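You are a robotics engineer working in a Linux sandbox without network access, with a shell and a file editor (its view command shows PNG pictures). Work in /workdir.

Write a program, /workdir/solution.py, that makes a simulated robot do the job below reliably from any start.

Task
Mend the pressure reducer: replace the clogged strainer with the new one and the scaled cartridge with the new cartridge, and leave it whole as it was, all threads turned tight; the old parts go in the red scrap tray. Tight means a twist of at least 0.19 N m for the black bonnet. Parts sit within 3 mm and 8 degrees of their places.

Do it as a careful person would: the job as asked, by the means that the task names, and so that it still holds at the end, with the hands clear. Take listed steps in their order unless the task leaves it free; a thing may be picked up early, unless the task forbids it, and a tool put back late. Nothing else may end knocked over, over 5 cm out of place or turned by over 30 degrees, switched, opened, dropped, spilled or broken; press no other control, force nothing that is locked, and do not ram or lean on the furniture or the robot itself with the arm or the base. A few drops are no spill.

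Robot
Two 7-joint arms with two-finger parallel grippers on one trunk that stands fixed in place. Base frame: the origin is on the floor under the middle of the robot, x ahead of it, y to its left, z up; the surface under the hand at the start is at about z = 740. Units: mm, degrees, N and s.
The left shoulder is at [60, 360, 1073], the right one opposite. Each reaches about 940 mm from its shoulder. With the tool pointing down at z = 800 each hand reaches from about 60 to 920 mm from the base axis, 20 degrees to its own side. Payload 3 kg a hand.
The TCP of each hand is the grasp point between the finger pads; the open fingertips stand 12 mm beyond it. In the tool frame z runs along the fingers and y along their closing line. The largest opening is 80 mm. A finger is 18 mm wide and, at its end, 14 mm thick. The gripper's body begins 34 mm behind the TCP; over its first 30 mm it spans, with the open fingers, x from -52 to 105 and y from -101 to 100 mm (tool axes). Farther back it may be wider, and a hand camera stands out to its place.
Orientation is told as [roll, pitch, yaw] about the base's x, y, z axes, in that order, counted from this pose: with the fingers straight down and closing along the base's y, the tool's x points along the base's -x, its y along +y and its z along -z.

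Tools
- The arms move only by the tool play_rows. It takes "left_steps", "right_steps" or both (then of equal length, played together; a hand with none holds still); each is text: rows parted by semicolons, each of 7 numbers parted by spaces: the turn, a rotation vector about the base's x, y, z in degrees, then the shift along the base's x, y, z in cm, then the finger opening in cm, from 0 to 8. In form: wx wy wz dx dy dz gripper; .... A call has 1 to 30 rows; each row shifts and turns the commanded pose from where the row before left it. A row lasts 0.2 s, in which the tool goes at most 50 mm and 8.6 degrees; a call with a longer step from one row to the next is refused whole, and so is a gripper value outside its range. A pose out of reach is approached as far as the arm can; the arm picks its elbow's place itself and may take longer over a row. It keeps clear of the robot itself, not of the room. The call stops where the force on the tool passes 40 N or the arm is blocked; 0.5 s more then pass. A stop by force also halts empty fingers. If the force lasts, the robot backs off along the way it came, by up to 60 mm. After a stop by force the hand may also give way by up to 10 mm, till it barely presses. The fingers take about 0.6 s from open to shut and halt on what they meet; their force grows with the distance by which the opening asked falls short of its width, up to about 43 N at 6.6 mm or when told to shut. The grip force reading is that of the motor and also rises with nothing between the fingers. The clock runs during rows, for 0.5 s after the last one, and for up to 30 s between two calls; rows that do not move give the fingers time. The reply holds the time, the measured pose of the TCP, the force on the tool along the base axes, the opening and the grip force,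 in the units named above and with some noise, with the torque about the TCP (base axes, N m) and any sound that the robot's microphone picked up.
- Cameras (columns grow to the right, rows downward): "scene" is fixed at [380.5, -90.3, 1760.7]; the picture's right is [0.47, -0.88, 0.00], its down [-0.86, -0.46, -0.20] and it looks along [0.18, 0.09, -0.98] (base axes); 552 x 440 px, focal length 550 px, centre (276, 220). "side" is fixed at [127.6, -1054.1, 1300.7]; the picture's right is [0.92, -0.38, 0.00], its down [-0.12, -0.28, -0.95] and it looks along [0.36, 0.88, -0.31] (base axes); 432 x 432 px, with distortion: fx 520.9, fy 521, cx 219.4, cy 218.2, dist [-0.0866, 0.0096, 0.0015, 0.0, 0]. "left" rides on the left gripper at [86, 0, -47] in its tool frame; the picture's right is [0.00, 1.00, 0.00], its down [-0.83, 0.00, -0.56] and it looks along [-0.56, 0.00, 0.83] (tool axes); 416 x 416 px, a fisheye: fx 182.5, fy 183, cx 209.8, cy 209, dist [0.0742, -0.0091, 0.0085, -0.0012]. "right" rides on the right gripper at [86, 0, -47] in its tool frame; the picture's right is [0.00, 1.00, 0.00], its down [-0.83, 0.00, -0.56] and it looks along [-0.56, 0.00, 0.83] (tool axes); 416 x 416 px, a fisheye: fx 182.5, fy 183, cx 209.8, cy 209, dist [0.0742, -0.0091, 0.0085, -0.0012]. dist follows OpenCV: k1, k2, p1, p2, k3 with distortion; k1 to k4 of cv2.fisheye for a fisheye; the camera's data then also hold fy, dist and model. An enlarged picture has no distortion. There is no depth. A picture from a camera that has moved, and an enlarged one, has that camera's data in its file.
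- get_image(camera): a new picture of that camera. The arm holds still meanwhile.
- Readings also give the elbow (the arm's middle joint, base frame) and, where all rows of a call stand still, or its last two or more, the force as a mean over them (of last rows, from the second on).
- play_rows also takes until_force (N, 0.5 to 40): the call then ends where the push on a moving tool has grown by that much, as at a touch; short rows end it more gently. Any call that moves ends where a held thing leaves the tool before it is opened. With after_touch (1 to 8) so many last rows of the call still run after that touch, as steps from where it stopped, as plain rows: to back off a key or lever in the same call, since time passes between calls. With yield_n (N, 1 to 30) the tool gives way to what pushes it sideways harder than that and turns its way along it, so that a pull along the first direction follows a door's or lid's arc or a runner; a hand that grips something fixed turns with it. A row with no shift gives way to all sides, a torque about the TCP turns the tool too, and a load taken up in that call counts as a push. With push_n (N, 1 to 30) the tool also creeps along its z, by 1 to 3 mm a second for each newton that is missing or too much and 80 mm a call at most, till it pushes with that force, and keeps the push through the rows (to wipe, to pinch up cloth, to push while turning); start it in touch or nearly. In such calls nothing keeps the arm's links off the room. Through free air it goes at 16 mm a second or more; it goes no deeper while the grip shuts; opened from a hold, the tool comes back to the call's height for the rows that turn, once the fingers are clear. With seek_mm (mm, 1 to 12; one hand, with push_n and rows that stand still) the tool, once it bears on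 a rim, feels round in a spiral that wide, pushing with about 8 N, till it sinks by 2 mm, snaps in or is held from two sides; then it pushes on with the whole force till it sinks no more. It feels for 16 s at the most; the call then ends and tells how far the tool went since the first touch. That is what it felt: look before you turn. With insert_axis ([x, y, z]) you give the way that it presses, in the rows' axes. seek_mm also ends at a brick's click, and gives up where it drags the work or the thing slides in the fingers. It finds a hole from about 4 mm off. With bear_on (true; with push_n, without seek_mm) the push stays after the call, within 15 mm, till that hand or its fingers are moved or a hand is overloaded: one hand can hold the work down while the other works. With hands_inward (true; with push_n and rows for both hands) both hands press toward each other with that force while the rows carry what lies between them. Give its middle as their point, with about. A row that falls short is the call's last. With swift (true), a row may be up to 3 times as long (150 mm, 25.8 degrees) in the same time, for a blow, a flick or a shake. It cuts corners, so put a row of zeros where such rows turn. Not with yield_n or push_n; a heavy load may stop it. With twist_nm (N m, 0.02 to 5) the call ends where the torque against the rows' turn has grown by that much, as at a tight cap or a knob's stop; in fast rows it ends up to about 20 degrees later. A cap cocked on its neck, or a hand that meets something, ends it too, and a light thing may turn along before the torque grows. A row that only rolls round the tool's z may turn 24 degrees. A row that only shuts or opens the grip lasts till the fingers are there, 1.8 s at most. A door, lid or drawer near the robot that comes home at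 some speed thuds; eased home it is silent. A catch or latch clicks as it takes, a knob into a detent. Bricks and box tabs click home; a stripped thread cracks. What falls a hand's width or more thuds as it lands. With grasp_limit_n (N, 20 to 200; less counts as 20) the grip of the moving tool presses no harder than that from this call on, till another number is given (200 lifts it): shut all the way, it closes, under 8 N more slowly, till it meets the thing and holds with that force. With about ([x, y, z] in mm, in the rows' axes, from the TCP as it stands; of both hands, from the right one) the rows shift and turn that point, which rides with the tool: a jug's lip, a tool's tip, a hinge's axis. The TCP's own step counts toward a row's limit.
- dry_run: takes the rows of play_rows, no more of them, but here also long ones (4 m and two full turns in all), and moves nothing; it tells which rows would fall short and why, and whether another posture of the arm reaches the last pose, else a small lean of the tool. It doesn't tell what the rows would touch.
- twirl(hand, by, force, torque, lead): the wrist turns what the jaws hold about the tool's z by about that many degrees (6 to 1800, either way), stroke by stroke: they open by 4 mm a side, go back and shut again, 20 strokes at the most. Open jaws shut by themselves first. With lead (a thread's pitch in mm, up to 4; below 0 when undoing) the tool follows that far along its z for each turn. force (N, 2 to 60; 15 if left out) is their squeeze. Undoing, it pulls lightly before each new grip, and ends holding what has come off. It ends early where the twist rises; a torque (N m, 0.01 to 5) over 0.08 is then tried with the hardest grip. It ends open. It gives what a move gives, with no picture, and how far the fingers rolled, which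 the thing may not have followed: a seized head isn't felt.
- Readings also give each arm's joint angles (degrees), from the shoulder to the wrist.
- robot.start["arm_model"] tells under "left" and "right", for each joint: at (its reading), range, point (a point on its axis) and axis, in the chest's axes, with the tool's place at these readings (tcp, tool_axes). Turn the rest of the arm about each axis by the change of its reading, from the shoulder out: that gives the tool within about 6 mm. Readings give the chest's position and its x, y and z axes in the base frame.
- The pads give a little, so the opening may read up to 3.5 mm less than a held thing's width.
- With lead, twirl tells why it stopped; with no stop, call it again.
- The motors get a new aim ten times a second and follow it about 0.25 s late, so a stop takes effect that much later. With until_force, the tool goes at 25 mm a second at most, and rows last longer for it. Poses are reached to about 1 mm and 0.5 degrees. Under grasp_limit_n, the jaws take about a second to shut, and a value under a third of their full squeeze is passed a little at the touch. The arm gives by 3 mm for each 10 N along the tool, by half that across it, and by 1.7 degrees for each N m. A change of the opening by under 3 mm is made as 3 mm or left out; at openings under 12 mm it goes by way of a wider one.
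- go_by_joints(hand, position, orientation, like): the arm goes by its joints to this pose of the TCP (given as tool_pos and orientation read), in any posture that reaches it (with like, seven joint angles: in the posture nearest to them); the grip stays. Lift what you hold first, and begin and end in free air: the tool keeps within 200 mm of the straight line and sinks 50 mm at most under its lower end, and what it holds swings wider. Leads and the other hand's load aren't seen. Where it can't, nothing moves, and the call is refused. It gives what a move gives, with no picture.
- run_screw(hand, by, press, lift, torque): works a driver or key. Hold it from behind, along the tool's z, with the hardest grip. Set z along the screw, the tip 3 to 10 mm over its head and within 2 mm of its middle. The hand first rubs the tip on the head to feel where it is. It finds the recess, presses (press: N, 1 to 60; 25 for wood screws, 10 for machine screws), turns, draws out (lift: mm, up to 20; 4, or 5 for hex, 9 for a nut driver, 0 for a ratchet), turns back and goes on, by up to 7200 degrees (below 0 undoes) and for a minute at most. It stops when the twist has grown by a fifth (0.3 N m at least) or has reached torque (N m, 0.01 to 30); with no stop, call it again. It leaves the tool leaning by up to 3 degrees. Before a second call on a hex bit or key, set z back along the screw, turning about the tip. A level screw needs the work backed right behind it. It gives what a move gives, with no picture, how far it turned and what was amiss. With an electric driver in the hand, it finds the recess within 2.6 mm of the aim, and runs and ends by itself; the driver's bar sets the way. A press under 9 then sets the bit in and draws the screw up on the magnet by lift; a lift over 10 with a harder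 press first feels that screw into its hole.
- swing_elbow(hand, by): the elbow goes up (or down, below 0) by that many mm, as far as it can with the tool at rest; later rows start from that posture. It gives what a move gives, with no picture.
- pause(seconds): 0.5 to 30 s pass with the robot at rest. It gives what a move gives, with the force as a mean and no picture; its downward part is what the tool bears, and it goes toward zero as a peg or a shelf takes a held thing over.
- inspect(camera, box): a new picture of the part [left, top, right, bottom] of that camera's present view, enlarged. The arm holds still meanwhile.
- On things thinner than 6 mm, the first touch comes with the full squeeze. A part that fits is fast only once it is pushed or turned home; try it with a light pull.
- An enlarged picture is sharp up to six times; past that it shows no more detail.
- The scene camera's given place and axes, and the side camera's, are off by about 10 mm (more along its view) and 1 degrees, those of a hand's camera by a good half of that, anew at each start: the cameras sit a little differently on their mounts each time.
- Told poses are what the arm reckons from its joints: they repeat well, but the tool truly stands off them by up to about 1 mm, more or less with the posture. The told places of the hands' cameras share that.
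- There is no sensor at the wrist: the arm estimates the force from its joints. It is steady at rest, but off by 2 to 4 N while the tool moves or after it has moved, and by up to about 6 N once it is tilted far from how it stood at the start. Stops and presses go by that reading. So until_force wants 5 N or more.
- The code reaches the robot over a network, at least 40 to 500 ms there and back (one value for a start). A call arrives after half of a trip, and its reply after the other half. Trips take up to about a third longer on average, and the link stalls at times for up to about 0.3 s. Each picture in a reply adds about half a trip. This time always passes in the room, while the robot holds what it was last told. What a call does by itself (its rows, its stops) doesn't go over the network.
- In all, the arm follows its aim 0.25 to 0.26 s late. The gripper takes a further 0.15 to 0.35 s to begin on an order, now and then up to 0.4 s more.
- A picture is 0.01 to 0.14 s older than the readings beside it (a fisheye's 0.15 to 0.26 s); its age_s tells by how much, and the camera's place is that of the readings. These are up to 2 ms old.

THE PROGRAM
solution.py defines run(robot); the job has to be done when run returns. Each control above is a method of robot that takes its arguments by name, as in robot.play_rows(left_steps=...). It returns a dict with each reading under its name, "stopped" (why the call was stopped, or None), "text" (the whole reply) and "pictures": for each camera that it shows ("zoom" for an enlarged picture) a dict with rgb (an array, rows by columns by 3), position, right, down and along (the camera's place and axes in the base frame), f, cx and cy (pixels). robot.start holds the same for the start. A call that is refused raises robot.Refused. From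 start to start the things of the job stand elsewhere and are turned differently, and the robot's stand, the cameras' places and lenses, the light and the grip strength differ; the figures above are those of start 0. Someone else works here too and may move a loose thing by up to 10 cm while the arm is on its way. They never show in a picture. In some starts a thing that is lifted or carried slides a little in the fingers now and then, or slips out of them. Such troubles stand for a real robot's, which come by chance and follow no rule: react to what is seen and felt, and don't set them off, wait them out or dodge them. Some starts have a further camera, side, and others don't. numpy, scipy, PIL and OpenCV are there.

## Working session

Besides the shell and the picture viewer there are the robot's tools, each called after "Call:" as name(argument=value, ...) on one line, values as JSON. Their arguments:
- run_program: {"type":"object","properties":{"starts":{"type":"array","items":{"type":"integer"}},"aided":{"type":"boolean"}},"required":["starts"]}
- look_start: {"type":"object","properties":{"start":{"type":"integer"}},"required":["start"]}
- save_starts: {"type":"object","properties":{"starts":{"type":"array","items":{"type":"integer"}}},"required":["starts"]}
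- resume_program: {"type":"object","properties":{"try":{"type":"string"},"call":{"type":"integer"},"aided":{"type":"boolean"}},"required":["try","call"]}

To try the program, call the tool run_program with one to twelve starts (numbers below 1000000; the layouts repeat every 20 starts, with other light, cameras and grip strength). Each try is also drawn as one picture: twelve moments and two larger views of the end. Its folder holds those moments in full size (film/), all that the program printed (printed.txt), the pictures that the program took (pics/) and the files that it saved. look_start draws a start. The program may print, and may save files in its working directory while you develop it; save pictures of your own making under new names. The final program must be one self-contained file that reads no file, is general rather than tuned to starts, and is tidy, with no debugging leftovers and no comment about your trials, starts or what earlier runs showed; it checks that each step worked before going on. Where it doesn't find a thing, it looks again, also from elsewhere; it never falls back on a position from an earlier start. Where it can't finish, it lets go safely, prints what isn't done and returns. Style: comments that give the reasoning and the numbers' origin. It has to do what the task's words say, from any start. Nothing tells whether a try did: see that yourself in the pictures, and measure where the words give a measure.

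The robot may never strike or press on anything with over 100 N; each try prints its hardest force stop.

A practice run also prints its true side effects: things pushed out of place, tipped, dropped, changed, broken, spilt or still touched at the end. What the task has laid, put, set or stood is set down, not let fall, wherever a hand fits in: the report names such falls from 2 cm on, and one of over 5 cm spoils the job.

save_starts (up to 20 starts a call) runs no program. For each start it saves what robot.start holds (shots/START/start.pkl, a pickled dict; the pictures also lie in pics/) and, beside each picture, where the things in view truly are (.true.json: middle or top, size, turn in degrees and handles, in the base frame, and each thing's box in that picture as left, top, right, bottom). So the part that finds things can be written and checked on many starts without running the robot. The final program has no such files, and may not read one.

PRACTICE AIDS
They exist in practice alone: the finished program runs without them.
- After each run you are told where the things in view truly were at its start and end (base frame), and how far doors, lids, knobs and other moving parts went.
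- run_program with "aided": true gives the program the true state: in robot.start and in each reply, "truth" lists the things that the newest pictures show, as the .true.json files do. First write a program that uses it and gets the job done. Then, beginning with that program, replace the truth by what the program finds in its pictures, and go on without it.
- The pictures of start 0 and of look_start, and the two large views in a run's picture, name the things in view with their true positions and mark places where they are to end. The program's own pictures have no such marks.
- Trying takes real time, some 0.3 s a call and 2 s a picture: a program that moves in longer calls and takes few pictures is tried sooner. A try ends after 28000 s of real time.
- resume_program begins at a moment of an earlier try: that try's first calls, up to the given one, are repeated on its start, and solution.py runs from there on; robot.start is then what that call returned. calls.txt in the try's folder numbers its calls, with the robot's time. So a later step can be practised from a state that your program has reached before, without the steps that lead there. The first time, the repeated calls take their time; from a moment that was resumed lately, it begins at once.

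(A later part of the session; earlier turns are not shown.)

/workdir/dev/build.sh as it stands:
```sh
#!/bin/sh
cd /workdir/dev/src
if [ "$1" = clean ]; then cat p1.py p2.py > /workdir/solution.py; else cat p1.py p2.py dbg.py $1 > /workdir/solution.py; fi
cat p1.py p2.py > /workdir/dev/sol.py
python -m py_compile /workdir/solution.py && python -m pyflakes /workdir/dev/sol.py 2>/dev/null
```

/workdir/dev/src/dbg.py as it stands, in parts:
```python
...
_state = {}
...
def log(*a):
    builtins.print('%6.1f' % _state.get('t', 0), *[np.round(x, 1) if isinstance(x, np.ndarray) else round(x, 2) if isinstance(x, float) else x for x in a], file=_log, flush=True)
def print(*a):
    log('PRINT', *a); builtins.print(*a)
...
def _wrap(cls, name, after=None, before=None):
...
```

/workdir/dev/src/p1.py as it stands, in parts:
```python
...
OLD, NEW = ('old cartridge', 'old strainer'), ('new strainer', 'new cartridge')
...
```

Call:
run_program(starts=[3006,2366,3004,3009], aided=true)

```text
start 3006: the program ran to its end; ended at 875 s after 507 calls; force stops 0; side effects: none; picture: runs/050_start3006/film.png
truly, at the start (base frame, mm): new strainer middle [457.0, -44.0, 759.0], turned 60.0 degrees; new cartridge middle [646.0, -158.0, 769.0], turned -4.0 degrees; black bonnet middle [585.0, 15.0, 857.0], turned -90.0 degrees; scrap top [534.0, 195.0, 744.0], turned -101.0 degrees; red-handled ball valve middle [554.0, 399.0, 765.0], turned -84.0 degrees; long cut tube middle [642.0, 310.0, 754.0], turned 0.0 degrees; bright copper tee middle [497.0, 336.0, 749.0], turned 175.0 degrees; long cut tube middle [690.0, 310.0, 754.0], turned 0.0 degrees; bright end cap middle [502.0, 445.0, 747.0], turned 90.0 degrees; red scrap tray middle [534.0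, 195.0, 754.0], turned -101.0 degrees; long cut tube middle [738.0, 310.0, 754.0], turned 0.0 degrees; bright copper elbow middle [568.0, 506.0, 749.0], turned 155.0 degrees; bright end cap middle [494.0, 500.0, 747.0], turned 90.0 degrees; bright end cap middle [500.0, 555.0, 747.0], turned 90.0 degrees
truly, at the end (base frame, mm): new strainer middle [586.0, 15.0, 803.0], turned 65.0 degrees; new cartridge middle [586.0, 16.0, 818.0], turned 5.0 degrees; black bonnet middle [585.0, 15.0, 857.0], turned 62.0 degrees; clogged strainer middle [559.0, 189.0, 763.0], turned -89.0 degrees; scaled cartridge middle [510.0, 199.0, 773.0], turned -90.0 degrees; scrap top [534.0, 195.0, 744.0], turned -101.0 degrees; red scrap tray middle [534.0, 195.0, 754.0], turned -101.0 degrees; long cut tube middle [642.0, 310.0, 754.0], turned 0.0 degrees; bright copper tee middle [497.0, 336.0, 749.0], turned 175.0 degrees; long cut tube middle [690.0, 310.0, 754.0], turned 0.0 degrees; red-handled ball valve middle [554.0, 399.0, 765.0], turned -84.0 degrees; long cut tube middle [738.0, 310.0, 754.0], turned 0.0 degrees; bright end cap middle [502.0, 445.0, 747.0], turned 90.0 degrees; bright end cap middle [494.0, 500.0, 747.0], turned 90.0 degrees; bright end cap middle [500.0, 555.0, 747.0], turned 90.0 degrees; pressure reducer leaflet middle [863.0, -13.0, 873.0], turned -89.0 degrees
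The bonnet sinks no more and bears a twist of 0.50 N m.
Done.

start 2366: the program ran to its end; ended at 864 s after 528 calls; force stops 0; side effects: none; picture: runs/050_start2366/film.png
truly, at the start (base frame, mm): new strainer middle [457.0, -44.0, 759.0], turned 60.0 degrees; new cartridge middle [646.0, -158.0, 769.0], turned -4.0 degrees; black bonnet middle [585.0, 15.0, 857.0], turned -90.0 degrees; scrap top [534.0, 195.0, 744.0], turned -101.0 degrees; red-handled ball valve middle [554.0, 399.0, 765.0], turned -84.0 degrees; long cut tube middle [642.0, 310.0, 754.0], turned 0.0 degrees; long cut tube middle [690.0, 310.0, 754.0], turned 0.0 degrees; bright copper tee middle [497.0, 336.0, 749.0], turned 175.0 degrees; bright end cap middle [502.0, 445.0, 747.0], turned 90.0 degrees; bright copper elbow middle [568.0, 506.0, 749.0], turned 155.0 degrees; long cut tube middle [738.0, 310.0, 754.0], turned 0.0 degrees; bright end cap middle [494.0, 500.0, 747.0], turned 90.0 degrees; red scrap tray middle [534.0, 195.0, 754.0], turned -101.0 degrees; bright end cap middle [500.0, 555.0, 747.0], turned 90.0 degrees; blue-handled ball valve middle [534.0, 612.0, 765.0], turned -98.0 degrees; medium cut tube middle [608.0, 672.0, 778.0], turned 90.0 degrees
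truly, at the end (base frame, mm): new strainer middle [585.0, 15.0, 803.0], turned 60.0 degrees; new cartridge middle [586.0, 15.0, 818.0], turned -4.0 degrees; black bonnet middle [585.0, 15.0, 857.0], turned 63.0 degrees; clogged strainer middle [559.0, 188.0, 763.0], turned -87.0 degrees; scaled cartridge middle [513.0, 200.0, 773.0], turned -90.0 degrees; scrap top [535.0, 195.0, 744.0], turned -101.0 degrees; red scrap tray middle [535.0, 195.0, 754.0], turned -101.0 degrees; long cut tube middle [642.0, 310.0, 754.0], turned 0.0 degrees; bright copper tee middle [497.0, 336.0, 749.0], turned 175.0 degrees; long cut tube middle [690.0, 310.0, 754.0], turned 0.0 degrees; red-handled ball valve middle [554.0, 399.0, 765.0], turned -84.0 degrees; long cut tube middle [738.0, 310.0, 754.0], turned 0.0 degrees; bright end cap middle [502.0, 445.0, 747.0], turned 90.0 degrees; bright end cap middle [494.0, 500.0, 747.0], turned 90.0 degrees; pressure reducer leaflet middle [863.0, -13.0, 873.0], turned -89.0 degrees; bright end cap middle [500.0, 555.0, 747.0], turned 90.0 degrees
Trouble: the new cartridge may have been moved
The bonnet sinks no more and bears a twist of 0.51 N m.
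Done.

start 3004: the program ran to its end; ended at 810 s after 513 calls; force stops 0; side effects: none; picture: runs/050_start3004/film.png
truly, at the start (base frame, mm): new strainer middle [457.0, -12.0, 759.0], turned -73.0 degrees; new cartridge middle [439.0, -93.0, 769.0], turned 178.0 degrees; black bonnet middle [535.0, 15.0, 857.0], turned -90.0 degrees; scrap top [667.0, 31.0, 744.0], turned 124.0 degrees; long cut tube middle [592.0, 310.0, 754.0], turned 0.0 degrees; red-handled ball valve middle [504.0, 399.0, 765.0], turned -84.0 degrees; long cut tube middle [640.0, 310.0, 754.0], turned 0.0 degrees; long cut tube middle [688.0, 310.0, 754.0], turned 0.0 degrees; bright copper tee middle [447.0, 336.0, 749.0], turned 175.0 degrees; bright end cap middle [452.0, 445.0, 747.0], turned 90.0 degrees; bright copper elbow middle [517.0, 506.0, 749.0], turned 155.0 degrees; bright end cap middle [444.0, 500.0, 747.0], turned 90.0 degrees; blue soldering case middle [745.0, -470.0, 759.0], turned -90.0 degrees; bright end cap middle [450.0, 555.0, 747.0], turned 90.0 degrees; red scrap tray middle [667.0, 31.0, 754.0], turned 124.0 degrees
truly, at the end (base frame, mm): new strainer middle [534.0, 15.0, 803.0], turned -71.0 degrees; new cartridge middle [535.0, 15.0, 818.0], turned 178.0 degrees; black bonnet middle [535.0, 15.0, 857.0], turned 49.0 degrees; clogged strainer middle [649.0, 16.0, 763.0], turned 166.0 degrees; scaled cartridge middle [687.0, 43.0, 773.0], turned -105.0 degrees; scrap top [667.0, 31.0, 744.0], turned 124.0 degrees; red scrap tray middle [667.0, 31.0, 754.0], turned 124.0 degrees; pressure reducer leaflet middle [866.0, 19.0, 873.0], turned -90.0 degrees; bright end cap middle [444.0, 500.0, 747.0], turned 90.0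 degrees; bright end cap middle [452.0, 445.0, 747.0], turned 90.0 degrees; red-handled ball valve middle [504.0, 399.0, 765.0], turned -84.0 degrees; bright end cap middle [450.0, 555.0, 747.0], turned 90.0 degrees; long cut tube middle [640.0, 310.0, 754.0], turned 0.0 degrees; long cut tube middle [688.0, 310.0, 754.0], turned 0.0 degrees; long cut tube middle [592.0, 310.0, 754.0], turned 0.0 degrees; blue-handled ball valve middle [484.0, 612.0, 765.0], turned -98.0 degrees
Trouble: the slip ring may have been moved
The bonnet sinks no more and bears a twist of 0.51 N m.
Done.

start 3009: the program ran to its end; ended at 804 s after 545 calls; force stops 0; side effects: none; picture: runs/050_start3009/film.png
truly, at the start (base frame, mm): new strainer middle [586.0, 120.0, 759.0], turned -27.0 degrees; new cartridge middle [369.0, -102.0, 769.0], turned 83.0 degrees; black bonnet middle [485.0, 65.0, 857.0], turned -90.0 degrees; scrap top [482.0, 239.0, 744.0], turned -97.0 degrees; red scrap tray middle [482.0, 239.0, 754.0], turned -97.0 degrees; long cut tube middle [542.0, 360.0, 754.0], turned 0.0 degrees; red-handled ball valve middle [454.0, 449.0, 765.0], turned -84.0 degrees; long cut tube middle [590.0, 360.0, 754.0], turned 0.0 degrees; bright copper tee middle [397.0, 386.0, 749.0], turned 175.0 degrees; long cut tube middle [638.0, 360.0, 754.0], turned 0.0 degrees
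truly, at the end (base frame, mm): new strainer middle [486.0, 65.0, 803.0], turned -27.0 degrees; new cartridge middle [486.0, 65.0, 818.0], turned 84.0 degrees; black bonnet middle [485.0, 65.0, 857.0], turned 48.0 degrees; clogged strainer middle [505.0, 235.0, 763.0], turned -90.0 degrees; scaled cartridge middle [458.0, 242.0, 773.0], turned -90.0 degrees; scrap top [482.0, 239.0, 744.0], turned -97.0 degrees; red scrap tray middle [482.0, 239.0, 754.0], turned -97.0 degrees; long cut tube middle [542.0, 360.0, 754.0], turned 0.0 degrees; long cut tube middle [590.0, 360.0, 754.0], turned 0.0 degrees; long cut tube middle [638.0, 360.0, 754.0], turned 0.0 degrees; bright copper tee middle [397.0, 386.0, 749.0], turned 175.0 degrees; red-handled ball valve middle [454.0, 449.0, 765.0], turned -84.0 degrees; pressure reducer leaflet middle [759.0, 46.0, 873.0], turned -95.0 degrees; bright end cap middle [402.0, 495.0, 747.0], turned 90.0 degrees; bright end cap middle [394.0, 550.0, 747.0], turned 90.0 degrees; bright copper elbow middle [467.0, 556.0, 749.0], turned 155.0 degrees
The bonnet sinks no more and bears a twist of 0.46 N m.
Done.
```

```bash
cd /workdir && for s in 3006 3004 3009; do echo == $s; grep -h " route " runs/050_start$s/log.txt | python -c "
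import sys,re
for l in sys.stdin:
    l=re.sub(r'\[(.*?)\]',lambda m:'('+','.join(str(round(float(v))) for v in m[1].split())+')',l)
    print(re.sub(r'\s+',' ',l).replace('route ','')[:150])
"; done; grep -h "may have been" -B4 -A12 runs/050_start3004/log.txt runs/050_start2366/log.txt | cut -c1-170
```

```text
== 3006
 221.2 bonnet (0,0,157) (80,1,108) (96,-64,85) yaw 185.0 155.0 edge -156.0 cpu 0.35 
 259.5 spring plate (1,0,150) (80,1,134) (82,-139,79) (-32,-128,37) yaw 155.0 35.0 edge -156.0 cpu 0.28 
 304.7 spring (0,0,132) (80,1,149) (128,-145,51) yaw 35.0 -25.0 edge -156.0 cpu 0.3 
 347.4 slip ring (1,-1,102) (82,-139,83) (-80,-160,26) yaw -25.0 5.0 edge -156.0 cpu 0.28 
 386.4 old cartridge (0,-1,106) (80,1,82) (78,141,82) (-74,184,101) yaw 5.0 5.0 edge -156.0 cpu 0.32 
 405.0 old cartridge (-74,184,102) (-74,184,73) yaw 5.05 5.0 edge -156.0 cpu 0.31 
 429.9 old strainer (0,0,87) (80,1,83) (78,141,80) (-25,174,88) yaw 5.0 5.0 edge -156.0 cpu 0.31 
 446.7 old strainer (-25,174,88) (-25,174,60) yaw 5.0 5.0 edge -156.0 cpu 0.31 
 475.9 new strainer (-128,-59,44) (-80,-1,52) (1,0,130) yaw 5.0 5.0 edge -156.0 cpu 0.31 
 512.2 new cartridge (62,-173,56) (82,-139,71) (0,0,151) yaw 20.0 20.0 edge -156.0 cpu 0.34 
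 552.6 slip ring (-80,-160,14) (82,-139,70) (0,0,132) yaw 20.0 20.0 edge -156.0 cpu 0.3 
 592.7 spring (128,-144,39) (80,1,149) (0,0,158) yaw -25.0 -25.0 edge -156.0 cpu 0.34 
 648.1 spring plate (-33,-128,25) (82,-139,78) (80,1,134) (0,0,169) yaw 20.0 20.0 edge -156.0 cpu 0.31 
 690.2 bonnet (96,-63,73) (80,1,119) (0,0,232) yaw 20.0 20.0 edge -156.0 cpu 0.34 
== 3004
 207.7 bonnet (0,0,157) (80,-1,109) (128,-96,85) yaw 185.0 140.0 edge -152.0 cpu 0.34 
 243.4 spring plate (0,0,149) (80,-1,104) (32,-128,37) yaw 140.0 155.0 edge -152.0 cpu 0.27 
 279.7 spring (0,-1,131) (80,-1,77) (78,-141,59) (64,-160,51) yaw 155.0 185.0 edge -152.0 cpu 0.29 
 321.8 slip ring (0,0,102) (80,-1,61) (96,128,26) yaw 185.0 170.0 edge -152.0 cpu 0.27 
 355.8 old cartridge (-1,0,105) (80,-1,93) (150,29,101) yaw 170.0 155.0 edge -152.0 cpu 0.31 
 366.3 old cartridge (150,29,101) (150,29,73) yaw 154.9 155.0 edge -152.0 cpu 0.31 
 388.3 old strainer (-1,0,87) (80,-1,94) (115,2,88) yaw 155.0 65.0 edge -152.0 cpu 0.3 
 407.8 old strainer (97,127,104) (115,2,88) yaw 0.05 50.0 edge -152.0 cpu 0.3 
 414.6 old strainer (115,2,88) (115,2,60) yaw 50.0 50.0 edge -152.0 cpu 0.31 
 442.1 new strainer (-78,-27,44) (0,0,129) yaw 35.0 35.0 edge -152.0 cpu 0.3 
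 471.9 new cartridge (-96,-107,56) (-82,-139,65) (78,-141,103) (80,-1,107) (0,1,151) yaw 35.0 35.0 edge -152.0 cpu 0.32 
 518.7 slip ring (97,128,14) (80,-1,80) (0,0,133) yaw -10.0 -10.0 edge -152.0 cpu 0.3 
 554.4 spring (65,-160,39) (78,-141,58) (80,-1,89) (0,0,158) yaw 5.0 5.0 edge -152.0 cpu 0.32 
 597.2 spring plate (33,-128,25) (80,-1,105) (0,0,170) yaw -25.0 -25.0 edge -152.0 cpu 0.27 
 632.6 bonnet (129,-96,73) (80,-1,124) (0,1,232) yaw -25.0 -25.0 edge -152.0 cpu 0.4 
== 3009
 242.9 bonnet (0,0,157) (80,1,118) (97,-80,84) yaw 185.0 140.0 edge -152.0 cpu 0.35 
 275.3 spring plate (0,0,150) (80,1,134) (82,-139,74) (32,-144,36) yaw 140.0 80.0 edge -152.0 cpu 0.28 
 311.7 spring (0,0,131) (80,1,75) (96,0,51) yaw 80.0 50.0 edge -152.0 cpu 0.3 
 345.4 slip ring (0,0,102) (82,-139,85) (-96,-64,26) yaw 50.0 35.0 edge -152.0 cpu 0.27 
 379.5 old cartridge (0,0,105) (80,1,105) (78,141,93) (-27,176,101) yaw 35.0 35.0 edge -152.0 cpu 0.31 
 394.2 old cartridge (-27,176,102) (-27,176,73) yaw 35.1 35.0 edge -152.0 cpu 0.31 
 414.3 old strainer (0,0,87) (80,1,92) (78,141,80) (20,170,88) yaw 35.0 35.0 edge -152.0 cpu 0.31 
 427.9 old strainer (20,170,88) (20,170,60) yaw 35.15 35.0 edge -152.0 cpu 0.34 
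 451.5 new strainer (101,54,43) (80,1,92) (0,0,129) yaw 50.0 50.0 edge -152.0 cpu 0.3 
 484.4 new cartridge (-116,-167,56) (-78,-141,70) (82,-139,86) (0,0,150) yaw 50.0 50.0 edge -152.0 cpu 0.35 
 524.6 slip ring (-96,-64,14) (-78,-141,23) (82,-139,74) (0,0,134) yaw 35.0 35.0 edge -152.0 cpu 0.29 
 563.1 spring (97,0,38) (80,1,74) (1,1,158) yaw 50.0 50.0 edge -152.0 cpu 0.29 
 598.4 spring plate (32,-144,24) (82,-139,74) (80,1,135) (0,0,168) yaw 80.0 80.0 edge -152.0 cpu 0.3 
 635.4 bonnet (96,-80,73) (80,1,118) (0,0,232) yaw 20.0 20.0 edge -152.0 cpu 0.36 
 388.3   scrap old strainer r [534.2  15.5 827.3] [  0.   -0.1 154.8] 36.5
 388.3     chose [650.2  17.5 788.1] [ 0.  0. 65.] cost 2.45 clear 4
 388.3   route old strainer [-0.8 -0.2 87.3] [80.  -1.4 93.9] [114.6   2.1  88.1] yaw 155.0 65.0 edge -152.0 cpu 0.3
 396.2     fit #74 slip ring sc 0.0 foot [632.3 143.1 739.2] tilt 0.0 shift [0. 0. 0.] err [ 0.3  0.1 -0.8] 0
 396.2 PRINT Trouble: the slip ring may have been moved
 396.2 RECOVER OLD STRAINER r [615.1  14.2 833.8] [ 0.1  0.1 65. ] 36.5
 401.3 FIND SLIP RING r [615.1  13.9 863.7] [ 0.1  0.1 64.9] 36.5
 401.3     idn #76 slip ring sc 0.58 foot [633.  142.7 747.9] tilt 177.9 hd 15 shift [ 0.8 -0.4  0.7] err [ 1.1 -0.3 -0.1] 0
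 401.3   confirm r [615.1  13.9 863.7] [ 0.1  0.1 64.9] 36.5
 407.8     idn #77 slip ring sc 0.82 foot [633.  143.4 747.2] tilt 179.7 hd -167 shift [-0.1  0.7 -0.7] err [ 1.   0.4 -0.8] 0
 407.8   found True cpu 4.26
 407.8   scrap old strainer r [632.8 142.4 843.9] [-0.1  0.3  0.1] 36.5
 407.8     chose [650.5  17.4 788.1] [ 0.  0. 50.] cost 1.5 clear 4
 407.8   route old strainer [ 97.4 127.1 103.9] [114.9   1.9  88.1] yaw 0.05 50.0 edge -152.0 cpu 0.3
 414.6   find_tray old strainer r [650.8  17.4 828.1] [ 0.2  0.  49.9] 36.5
 414.6   tray [668.5  31.2 740. ] 33.0 [667.0, 31.0, 744.0] 34.0
 414.6   route old strainer [114.9   1.9  88.1] [114.9   1.9  60.1] yaw 50.0 50.0 edge -152.0 cpu 0.31
--
 496.1     fit #93 new strainer sc 0.71 foot [584.8  14.9 784.6] tilt 0.2 shift [-0.6  0.1  0. ] err [-0.2 -0.1  1.1] 0
 496.1 PICK NEW CARTRIDGE r [584.9  14.3 874. ] [-0.2  0.2  5. ] 49.7
 496.1     chose [ 646.5 -157.2  796.8] [ 0  0 20] cost 0.55 clear 20
 501.2     fit #95 new cartridge sc 0.0 foot [ 652.4 -154.2  740.8] tilt 0.8 shift [6.4 2.8 1. ] err [87.8 -1.4  1.3] 0
 501.2 PRINT Trouble: the new cartridge may have been moved
 501.2 RECOVER NONE r [ 646.1 -157.4  842.4] [ 0.1  0.1 19.9] 49.7
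 508.2 FIND NEW CARTRIDGE r [ 646.1 -156.9  871.8] [ 0.1  0.1 19.9] 69.5
 508.2     idn #97 new cartridge sc 0.67 foot [ 565.  -152.   739.9] tilt 0.1 shift [ 0.1  0.6 -0.6] err [0.  1.  0.4] 0
 508.2   confirm r [ 646.1 -156.9  871.8] [ 0.1  0.1 19.9] 69.5
 514.1     idn #98 new cartridge sc 0.72 foot [ 565.  -152.4  739.7] tilt 0.2 shift [ 0.1 -0.4 -0.3] err [0.1 0.6 0.2] 0
 514.1   found True cpu 5.53
 514.1 PICK NEW CARTRIDGE r [ 564.9 -151.6  869.7] [ 0.  -0.1  0. ] 69.5
 514.1     chose [ 565.2 -152.3  796.7] [0 0 5] cost 0.2 clear 20
 519.8     fit #100 new cartridge sc 0.71 foot [ 565.1 -152.4  739.8] tilt 0.1 shift [ 0.1 -0.   0.1] err [0.2 0.6 0.3] 0
 527.3   fit new cartridge r [ 565.5 -152.4  797.3] [0.  0.1 5.2] 14.3
 527.3     chose [585.1  15.4 847. ] [0. 0. 5.] cost 0.05 clear 20
 527.3   route new cartridge [ -19.6 -167.7   56.3] [  77.5 -141.4   80.3] [  0.3   0.  151.7] yaw 5.0 5.0 edge -152.0 cpu 0.34
```

```bash
cd /workdir && cat > dev/src/x8.py <<'E'

# lets held parts fall at a random point of a carry, behind the program's back, to practise the recovery
_Spy = Spy
_drop = dict(left=None, count=0)
def _plan(job, r, goal):
    pts = [job.arm.aim, *r, goal.pos]
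    flat = sum(math.dist(a[:2], b[:2]) for a, b in zip(pts, pts[1:]))
    rng = _drop['rng']
    rate = RATE * (2 if job.held in OLD + NEW else 1)
    _drop['left'] = rng.uniform(10, flat + 100) if flat > 30 and _drop['count'] < MOST and rng.random() < rate else None
_wrap(_Job, 'route', _plan)
_wrap(_Job, 'lower', before=lambda job, *a: _drop.update(left=None))
class Spy(_Spy):
    def __init__(s, robot):
        _Spy.__init__(s, robot)
        _drop['rng'] = np.random.default_rng(int(abs(robot.start['right_tool_pos'][0]) * 10) + int(robot.start['pictures']['scene']['rgb'].sum() % 1000) + SEED)
    def __getattr__(s, k):
        f = _Spy.__getattr__(s, k)
        if k != 'play_rows': return f
        def call(**kw):
            job = _state['job']; key = job.arm.side + '_steps'
            rows = [r.split() for r in kw[key].split(';')] if key in kw else []
            if not job.held: _drop['left'] = None
            if _drop['left'] is not None:
                for n, row in enumerate(rows):
                    _drop['left'] -= 10 * np.linalg.norm(np.array(row[3:6], float))
                    if _drop['left'] < 0:
                        _drop['left'] = None; _drop['count'] += 1
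                        f(**{key: '; '.join(' '.join(r) for r in rows[:n + 1])})
                        f(**{key: '0 0 0 0 0 0 %.2f' % min(8, job.width / 10 + 1.6)})
                        r = dict(f(**{key: '0 0 0 0 0 0 %s' % rows[0][6]}))
                        log('SLIP!', job.held, r[job.arm.side + '_tool_pos'])
                        r['stopped'] = 'the held thing left the tool'
                        return r
            return f(**kw)
        return call
SEED, RATE, MOST = 11, 0.22, 5
E
grep -n "^OLD\|^NEW\|OLD, NEW" dev/src/p1.py; dev/build.sh x8.py
```

```text
314:OLD, NEW = ('old cartridge', 'old strainer'), ('new strainer', 'new cartridge')
```

Call:
run_program(starts=[3006,3000,3001,3002,3003,3005,3007,3008], aided=true)

```text
start 3006: the program ran to its end; ended at 2493 s after 1346 calls; force stops 13, the hardest at 40 N; side effects: none; picture: runs/051_start3006/film.png
truly, at the start (base frame, mm): new strainer middle [457.0, -44.0, 759.0], turned 60.0 degrees; new cartridge middle [646.0, -158.0, 769.0], turned -4.0 degrees; black bonnet middle [585.0, 15.0, 857.0], turned -90.0 degrees; scrap top [534.0, 195.0, 744.0], turned -101.0 degrees; red-handled ball valve middle [554.0, 399.0, 765.0], turned -84.0 degrees; long cut tube middle [642.0, 310.0, 754.0], turned 0.0 degrees; bright copper tee middle [497.0, 336.0, 749.0], turned 175.0 degrees; long cut tube middle [690.0, 310.0, 754.0], turned 0.0 degrees; bright end cap middle [502.0, 445.0, 747.0], turned 90.0 degrees; red scrap tray middle [534.0, 195.0, 754.0], turned -101.0 degrees; long cut tube middle [738.0, 310.0, 754.0], turned 0.0 degrees; bright copper elbow middle [568.0, 506.0, 749.0], turned 155.0 degrees; bright end cap middle [494.0, 500.0, 747.0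], turned 90.0 degrees; bright end cap middle [500.0, 555.0, 747.0], turned 90.0 degrees
truly, at the end (base frame, mm): new strainer middle [585.0, 16.0, 803.0], turned 72.0 degrees; new cartridge middle [585.0, 16.0, 818.0], turned -57.0 degrees; brass spring plate middle [587.0, 16.0, 876.0], turned -104.0 degrees; black bonnet middle [585.0, 15.0, 857.0], turned 62.0 degrees; clogged strainer middle [697.0, -96.0, 759.0], turned -89.0 degrees; scaled cartridge middle [510.0, 199.0, 773.0], turned 16.0 degrees; scrap top [534.0, 195.0, 744.0], turned -101.0 degrees; red scrap tray middle [534.0, 195.0, 754.0], turned -101.0 degrees; pressure reducer leaflet middle [863.0, -13.0, 873.0], turned -89.0 degrees; bright end cap middle [494.0, 500.0, 747.0], turned 90.0 degrees; long cut tube middle [642.0, 310.0, 754.0], turned 0.0 degrees; bright end cap middle [502.0, 445.0, 747.0], turned 90.0 degrees; bright end cap middle [500.0, 555.0, 747.0], turned 90.0 degrees; long cut tube middle [690.0, 310.0, 754.0], turned 0.0 degrees; red-handled ball valve middle [554.0, 399.0, 765.0], turned -84.0 degrees; blue-handled ball valve middle [534.0, 612.0, 765.0], turned -98.0 degrees
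he tool
Trouble: stopped in row 3 (right hand): the force on the tool passed its limit at 40 N (the readings are from after the stop)
Trouble: stopped in row 13 (right hand): the force on the tool passed its limit at 40 N (the readings are from after the stop)
Trouble: stopped in row 3 (right hand): the force on the tool passed its limit at 40 N (the readings are from after the stop)
Trouble: stopped in row 14 (right hand): the force on the tool passed its limit at 40 N (the readings are from after the stop)
Trouble: stopped in row 4 (right hand): the force on the tool passed its limit at 40 N (the readings are from after the stop)
Trouble: stopped in row 3 (right hand): the force on the tool passed its limit at 40 N (the readings are from after the stop)
Trouble: stopped in row 3 (right hand): the force on the tool passed its limit at 40 N (the readings are from after the stop)
Trouble: stopped in row 2 (right hand): the force on the tool passed its limit at 40 N (the readings are from after the stop)
Trouble: stopped in row 4 (right hand): the force on the tool passed its limit at 40 N (the readings are from after the stop)
Trouble: stopped in row 4 (right hand): the force on the tool passed its limit at 40 N (the readings are from after the stop)
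Trouble: stopped in row 3 (right hand): the force on the tool passed its limit at 40 N (the readings are from after the stop)
Trouble: stopped in row 14 (right hand): the force on the tool passed its limit at 40 N (the readings are from after the stop)
Trouble: stopped in row 4 (right hand): the force on the tool passed its limit at 40 N (the readings are from after the stop)
Trouble: the held thing left the tool
Trouble: stopped in row 7 (right hand): the held thing left the tool
Trouble: the new cartridge may have been moved
Trouble: the held thing left the tool
Trouble: the held thing left the tool
Trouble: the new strainer may have been moved
Trouble: the held thing left the tool
Trouble: it is not where it was
Trouble: the spring plate may have been moved
new cartridge: it does not go home as it is held
Trouble: the spring may have been moved
new cartridge: it does not go home as it is held
Trouble: the spring may have been moved
Trouble: the spring plate had to be pushed into the open
Trouble: the spring plate had to be pushed into the open
Trouble: the spring plate had to be pushed into the open
Stopped: the bonnet does not turn tight. Not done: scrap the old strainer, fit the bonnet, tighten the bonnet

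start 3000: the program ran to its end; ended at 792 s after 523 calls; force stops 0; side effects: none; picture: runs/051_start3000/film.png
truly, at the start (base frame, mm): new strainer middle [639.0, -149.0, 759.0], turned -178.0 degrees; new cartridge middle [613.0, 0.0, 769.0], turned 73.0 degrees; black bonnet middle [535.0, -35.0, 857.0], turned -90.0 degrees; scrap top [481.0, 180.0, 744.0], turned -75.0 degrees; long cut tube middle [640.0, 260.0, 754.0], turned 0.0 degrees; long cut tube middle [592.0, 260.0, 754.0], turned 0.0 degrees; long cut tube middle [688.0, 260.0, 754.0], turned 0.0 degrees; red-handled ball valve middle [504.0, 349.0, 765.0], turned -84.0 degrees; red scrap tray middle [481.0, 180.0, 754.0], turned -75.0 degrees; bright copper tee middle [447.0, 286.0, 749.0], turned 175.0 degrees
truly, at the end (base frame, mm): new strainer middle [535.0, -35.0, 803.0], turned 174.0 degrees; new cartridge middle [535.0, -34.0, 818.0], turned 73.0 degrees; black bonnet middle [535.0, -35.0, 857.0], turned 91.0 degrees; clogged strainer middle [459.0, 173.0, 763.0], turned -164.0 degrees; scaled cartridge middle [505.0, 187.0, 773.0], turned -90.0 degrees; scrap top [481.0, 180.0, 744.0], turned -75.0 degrees; red scrap tray middle [481.0, 180.0, 754.0], turned -75.0 degrees; bright copper tee middle [447.0, 286.0, 749.0], turned 175.0 degrees; long cut tube middle [592.0, 260.0, 754.0], turned 0.0 degrees; red-handled ball valve middle [504.0, 349.0, 765.0], turned -84.0 degrees; long cut tube middle [640.0, 260.0, 754.0], turned 0.0 degrees; bright end cap middle [452.0, 395.0, 747.0], turned 90.0 degrees; long cut tube middle [688.0, 260.0, 754.0], turned 0.0 degrees; bright end cap middle [444.0, 450.0, 747.0], turned 90.0 degrees; blue-handled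 ball valve middle [484.0, 562.0, 765.0], turned -98.0 degrees; bright end cap middle [450.0, 505.0, 747.0], turned 90.0 degrees
Trouble: the held thing left the tool
Trouble: the slip ring may have been moved
The bonnet sinks no more and bears a twist of 0.61 N m.
Done.

start 3001: the program ran to its end; ended at 758 s after 515 calls; force stops 0; side effects: none; picture: runs/051_start3001/film.png
truly, at the start (base frame, mm): new strainer middle [481.0, -183.0, 759.0], turned 10.0 degrees; new cartridge middle [585.0, -136.0, 769.0], turned -48.0 degrees; black bonnet middle [485.0, -35.0, 857.0], turned -90.0 degrees; scrap top [421.0, 159.0, 744.0], turned -109.0 degrees; long cut tube middle [590.0, 260.0, 754.0], turned 0.0 degrees; long cut tube middle [542.0, 260.0, 754.0], turned 0.0 degrees; long cut tube middle [638.0, 260.0, 754.0], turned 0.0 degrees; red-handled ball valve middle [454.0, 349.0, 765.0], turned -84.0 degrees; bright copper tee middle [397.0, 286.0, 749.0], turned 175.0 degrees; red scrap tray middle [421.0, 159.0, 754.0], turned -109.0 degrees; bright end cap middle [402.0, 395.0, 747.0], turned 90.0 degrees; bright copper elbow middle [468.0, 456.0, 749.0], turned 155.0 degrees; riser leaflet middle [849.0, 450.0, 873.0], turned -90.0 degrees
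truly, at the end (base frame, mm): new strainer middle [486.0, -35.0, 803.0], turned 11.0 degrees; new cartridge middle [486.0, -36.0, 818.0], turned -48.0 degrees; black bonnet middle [485.0, -35.0, 857.0], turned 94.0 degrees; clogged strainer middle [444.0, 151.0, 763.0], turned -91.0 degrees; scaled cartridge middle [400.0, 167.0, 773.0], turned -90.0 degrees; scrap top [421.0, 159.0, 744.0], turned -109.0 degrees; red scrap tray middle [421.0, 159.0, 754.0], turned -109.0 degrees; long cut tube middle [542.0, 260.0, 754.0], turned 0.0 degrees; bright copper tee middle [397.0, 286.0, 749.0], turned 175.0 degrees; long cut tube middle [590.0, 260.0, 754.0], turned 0.0 degrees; red-handled ball valve middle [454.0, 349.0, 765.0], turned -84.0 degrees; long cut tube middle [638.0, 260.0, 754.0], turned 0.0 degrees; bright end cap middle [402.0, 395.0, 747.0], turned 90.0 degrees; blue-handled ball valve middle [434.0, 562.0, 765.0], turned -98.0 degrees; bright end cap middle [400.0, 505.0, 747.0], turned 90.0 degrees; bright end cap middle [394.0, 450.0, 747.0], turned 90.0 degrees
Trouble: the held thing left the tool
The bonnet sinks no more and bears a twist of 0.53 N m.
Done.

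start 3002: the program ran to its end; ended at 868 s after 482 calls; force stops 0; side effects: pv strainer on the floor; picture: runs/051_start3002/film.png
truly, at the start (base frame, mm): new strainer middle [450.0, -10.0, 759.0], turned 8.0 degrees; new cartridge middle [617.0, -148.0, 769.0], turned 52.0 degrees; black bonnet middle [535.0, -35.0, 857.0], turned -90.0 degrees; scrap top [464.0, 152.0, 744.0], turned -99.0 degrees; pressure reducer leaflet middle [828.0, -24.0, 873.0], turned -96.0 degrees; long cut tube middle [640.0, 260.0, 754.0], turned 0.0 degrees; long cut tube middle [592.0, 260.0, 754.0], turned 0.0 degrees; long cut tube middle [688.0, 260.0, 754.0], turned 0.0 degrees; red-handled ball valve middle [504.0, 349.0, 765.0], turned -84.0 degrees
truly, at the end (base frame, mm): new strainer middle [650.0, -246.0, 17.0], turned 78.0 degrees; new cartridge middle [617.0, -148.0, 769.0], turned 52.0 degrees; yellow slip ring middle [663.0, 45.0, 744.0], turned -91.0 degrees; red valve spring middle [647.0, -195.0, 760.0], turned 165.0 degrees; brass spring plate middle [583.0, -194.0, 751.0], turned -165.0 degrees; black bonnet middle [648.0, -83.0, 791.0], turned -130.0 degrees; clogged strainer middle [489.0, 150.0, 763.0], turned -89.0 degrees; scaled cartridge middle [444.0, 155.0, 773.0], turned -90.0 degrees; scrap top [465.0, 152.0, 744.0], turned -99.0 degrees; blue-handled ball valve middle [484.0, 562.0, 765.0], turned -98.0 degrees; bright end cap middle [444.0, 450.0, 747.0], turned 90.0 degrees; bright end cap middle [450.0, 505.0, 747.0], turned 90.0 degrees; pressure reducer leaflet middle [828.0, -24.0, 873.0], turned -96.0 degrees; bright end cap middle [452.0, 395.0, 747.0], turned 90.0 degrees; bright copper elbow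 middle [517.0, 456.0, 749.0], turned 155.0 degrees; red-handled ball valve middle [504.0, 349.0, 765.0], turned -84.0 degrees
Trouble: the held thing left the tool
Stopped: the new strainer is nowhere to be seen. Not done: fit the new strainer, fit the new cartridge, fit the slip ring, fit the spring, fit the spring plate, fit the bonnet, tighten the bonnet

start 3003: the program ran to its end; ended at 828 s after 491 calls; force stops 0; side effects: none; picture: runs/051_start3003/film.png
truly, at the start (base frame, mm): new strainer middle [568.0, -181.0, 759.0], turned 88.0 degrees; new cartridge middle [695.0, -132.0, 769.0], turned 8.0 degrees; black bonnet middle [535.0, -35.0, 857.0], turned -90.0 degrees; scrap top [487.0, 174.0, 744.0], turned -54.0 degrees; long cut tube middle [592.0, 260.0, 754.0], turned 0.0 degrees; long cut tube middle [640.0, 260.0, 754.0], turned 0.0 degrees; red scrap tray middle [487.0, 174.0, 754.0], turned -54.0 degrees; red-handled ball valve middle [504.0, 349.0, 765.0], turned -84.0 degrees; long cut tube middle [688.0, 260.0, 754.0], turned 0.0 degrees; bright copper tee middle [447.0, 286.0, 749.0], turned 175.0 degrees; bright end cap middle [452.0, 395.0, 747.0], turned 90.0 degrees; bright copper elbow middle [518.0, 456.0, 749.0], turned 155.0 degrees
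truly, at the end (base frame, mm): new strainer middle [568.0, -181.0, 759.0], turned 88.0 degrees; new cartridge middle [473.0, -139.0, 769.0], turned -37.0 degrees; yellow slip ring middle [651.0, 49.0, 744.0], turned 61.0 degrees; red valve spring middle [695.0, -18.0, 760.0], turned -101.0 degrees; brass spring plate middle [648.0, -196.0, 751.0], turned 135.0 degrees; black bonnet middle [471.0, -195.0, 791.0], turned -86.0 degrees; clogged strainer middle [772.0, -385.0, 757.0], turned 95.0 degrees; scaled cartridge middle [506.0, 188.0, 773.0], turned -90.0 degrees; scrap top [487.0, 174.0, 744.0], turned -54.0 degrees; blue-handled ball valve middle [484.0, 562.0, 765.0], turned -98.0 degrees; bright end cap middle [444.0, 450.0, 747.0], turned 90.0 degrees; bright end cap middle [450.0, 505.0, 747.0], turned 90.0 degrees; bright end cap middle [452.0, 395.0, 747.0], turned 90.0 degrees; bright copper elbow middle [518.0, 456.0, 749.0], turned 155.0 degrees; red-handled ball valve middle [504.0, 349.0, 765.0], turned -84.0 degrees; pressure reducer leaflet middle [854.0, -30.0, 873.0], turned -92.0 degrees
Trouble: stopped in row 4 (right hand): the held thing left the tool
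Trouble: the slip ring may have been moved
Trouble: the held thing left the tool
Trouble: the old strainer had to be pushed into the open
Trouble: it needs another grasp
Trouble: the held thing left the tool
Trouble: the held thing left the tool
Stopped: the old strainer is nowhere to be seen. Not done: scrap the old strainer, fit the new strainer, fit the new cartridge, fit the slip ring, fit the spring, fit the spring plate, fit the bonnet, tighten the bonnet

start 3005: the program ran to its end; ended at 819 s after 556 calls; force stops 0; side effects: none; picture: runs/051_start3005/film.png
truly, at the start (base frame, mm): new strainer middle [583.0, -110.0, 759.0], turned 55.0 degrees; new cartridge middle [654.0, -17.0, 769.0], turned 164.0 degrees; black bonnet middle [485.0, -35.0, 857.0], turned -90.0 degrees; scrap top [554.0, 120.0, 744.0], turned -108.0 degrees; long cut tube middle [542.0, 260.0, 754.0], turned 0.0 degrees; red scrap tray middle [554.0, 120.0, 754.0], turned -108.0 degrees; long cut tube middle [590.0, 260.0, 754.0], turned 0.0 degrees; red-handled ball valve middle [454.0, 349.0, 765.0], turned -84.0 degrees; long cut tube middle [638.0, 260.0, 754.0], turned 0.0 degrees; bright copper tee middle [397.0, 286.0, 749.0], turned 175.0 degrees
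truly, at the end (base frame, mm): new strainer middle [485.0, -34.0, 803.0], turned 55.0 degrees; new cartridge middle [486.0, -34.0, 818.0], turned 164.0 degrees; black bonnet middle [485.0, -35.0, 857.0], turned 34.0 degrees; clogged strainer middle [532.0, 128.0, 763.0], turned -90.0 degrees; scaled cartridge middle [579.0, 112.0, 773.0], turned -136.0 degrees; scrap top [554.0, 120.0, 744.0], turned -108.0 degrees; red scrap tray middle [554.0, 120.0, 754.0], turned -108.0 degrees; long cut tube middle [542.0, 260.0, 754.0], turned 0.0 degrees; long cut tube middle [590.0, 260.0, 754.0], turned 0.0 degrees; long cut tube middle [638.0, 260.0, 754.0], turned 0.0 degrees; bright copper tee middle [397.0, 286.0, 749.0], turned 175.0 degrees; red-handled ball valve middle [454.0, 349.0, 765.0], turned -84.0 degrees; blue-handled ball valve middle [434.0, 562.0, 765.0], turned -98.0 degrees; bright end cap middle [400.0, 505.0, 747.0], turned 90.0 degrees; bright end cap middle [394.0, 450.0, 747.0], turned 90.0 degrees; pressure reducer leaflet middle [850.0, -23.0, 873.0], turned -101.0 degrees
Trouble: the held thing left the tool
Trouble: the held thing left the tool
The bonnet sinks no more and bears a twist of 0.59 N m.
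Done.

start 3007: the program ran to its end; ended at 1071 s after 634 calls; force stops 0; side effects: none; picture: runs/051_start3007/film.png
truly, at the start (base frame, mm): new strainer middle [438.0, -47.0, 759.0], turned -24.0 degrees; new cartridge middle [447.0, -186.0, 769.0], turned 124.0 degrees; black bonnet middle [535.0, -135.0, 857.0], turned -90.0 degrees; scrap top [691.0, -122.0, 744.0], turned -10.0 degrees; red-handled ball valve middle [504.0, 249.0, 765.0], turned -84.0 degrees; long cut tube middle [592.0, 160.0, 754.0], turned 0.0 degrees; bright copper tee middle [447.0, 186.0, 749.0], turned 175.0 degrees; long cut tube middle [640.0, 160.0, 754.0], turned 0.0 degrees; long cut tube middle [688.0, 160.0, 754.0], turned 0.0 degrees; bright end cap middle [452.0, 295.0, 747.0], turned 90.0 degrees; bright copper elbow middle [518.0, 356.0, 749.0], turned 155.0 degrees; bright end cap middle [444.0, 350.0, 747.0], turned 90.0 degrees
truly, at the end (base frame, mm): new strainer middle [535.0, -135.0, 803.0], turned -25.0 degrees; new cartridge middle [535.0, -135.0, 818.0], turned 124.0 degrees; black bonnet middle [535.0, -135.0, 857.0], turned 92.0 degrees; clogged strainer middle [688.0, -134.0, 763.0], turned -89.0 degrees; scaled cartridge middle [702.0, -88.0, 773.0], turned -90.0 degrees; scrap top [694.0, -110.0, 744.0], turned -17.0 degrees; red scrap tray middle [694.0, -110.0, 754.0], turned -17.0 degrees; pressure reducer leaflet middle [911.0, -125.0, 873.0], turned -79.0 degrees; blue-handled ball valve middle [484.0, 462.0, 765.0], turned -98.0 degrees; medium cut tube middle [558.0, 522.0, 778.0], turned 90.0 degrees; bright copper tee middle [457.0, 534.0, 749.0], turned -172.0 degrees; long cut tube middle [688.0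, 160.0, 754.0], turned 0.0 degrees; bright end cap middle [450.0, 405.0, 747.0], turned 90.0 degrees; long cut tube middle [640.0, 160.0, 754.0], turned 0.0 degrees; long cut tube middle [592.0, 160.0, 754.0], turned 0.0 degrees; bright end cap middle [444.0, 350.0, 747.0], turned 90.0 degrees
Trouble: the held thing left the tool
Trouble: the spring plate had to be pushed into the open
Trouble: the tray has been moved
Trouble: the held thing left the tool
Trouble: the held thing left the tool
Trouble: the held thing left the tool
The bonnet sinks no more and bears a twist of 0.44 N m.
Done.

start 3008: the program ran to its end; ended at 1363 s after 795 calls; force stops 0; side effects: none; picture: runs/051_start3008/film.png
truly, at the start (base frame, mm): new strainer middle [425.0, -87.0, 759.0], turned -178.0 degrees; new cartridge middle [549.0, -234.0, 769.0], turned 153.0 degrees; black bonnet middle [535.0, -85.0, 857.0], turned -90.0 degrees; scrap top [491.0, 93.0, 744.0], turned -86.0 degrees; long cut tube middle [640.0, 210.0, 754.0], turned 0.0 degrees; long cut tube middle [592.0, 210.0, 754.0], turned 0.0 degrees; long cut tube middle [688.0, 210.0, 754.0], turned 0.0 degrees; red-handled ball valve middle [504.0, 299.0, 765.0], turned -84.0 degrees; red scrap tray middle [491.0, 93.0, 754.0], turned -86.0 degrees; bright copper tee middle [447.0, 236.0, 749.0], turned 175.0 degrees
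truly, at the end (base frame, mm): new strainer middle [535.0, -84.0, 803.0], turned -178.0 degrees; new cartridge middle [536.0, -84.0, 818.0], turned -4.0 degrees; black bonnet middle [535.0, -85.0, 857.0], turned -73.0 degrees; clogged strainer middle [516.0, 94.0, 763.0], turned -132.0 degrees; scaled cartridge middle [469.0, 93.0, 773.0], turned -90.0 degrees; scrap top [491.0, 93.0, 744.0], turned -86.0 degrees; red scrap tray middle [491.0, 93.0, 754.0], turned -86.0 degrees; long cut tube middle [592.0, 210.0, 754.0], turned 0.0 degrees; bright copper tee middle [447.0, 236.0, 749.0], turned 175.0 degrees; long cut tube middle [640.0, 210.0, 754.0], turned 0.0 degrees; red-handled ball valve middle [504.0, 299.0, 765.0], turned -84.0 degrees; long cut tube middle [688.0, 210.0, 754.0], turned 0.0 degrees; bright end cap middle [452.0, 345.0, 747.0], turned 90.0 degrees; blue-handled ball valve middle [484.0, 512.0, 765.0], turned -98.0 degrees; pressure reducer leaflet middle [809.0, -82.0, 873.0], turned -107.0 degrees; bright end cap middle [450.0, 455.0, 747.0], turned 90.0 degrees
Trouble: the held thing left the tool
Trouble: stopped in row 7 (right hand): the held thing left the tool
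Trouble: the held thing left the tool
Trouble: the held thing left the tool
Trouble: the held thing left the tool
Trouble: stopped in row 4 (right hand): the held thing left the tool
Trouble: the spring had to be pushed into the open
Trouble: the held thing left the tool
Trouble: the spring plate may have been moved
The bonnet sinks no more and bears a twist of 0.41 N m.
Done.
```

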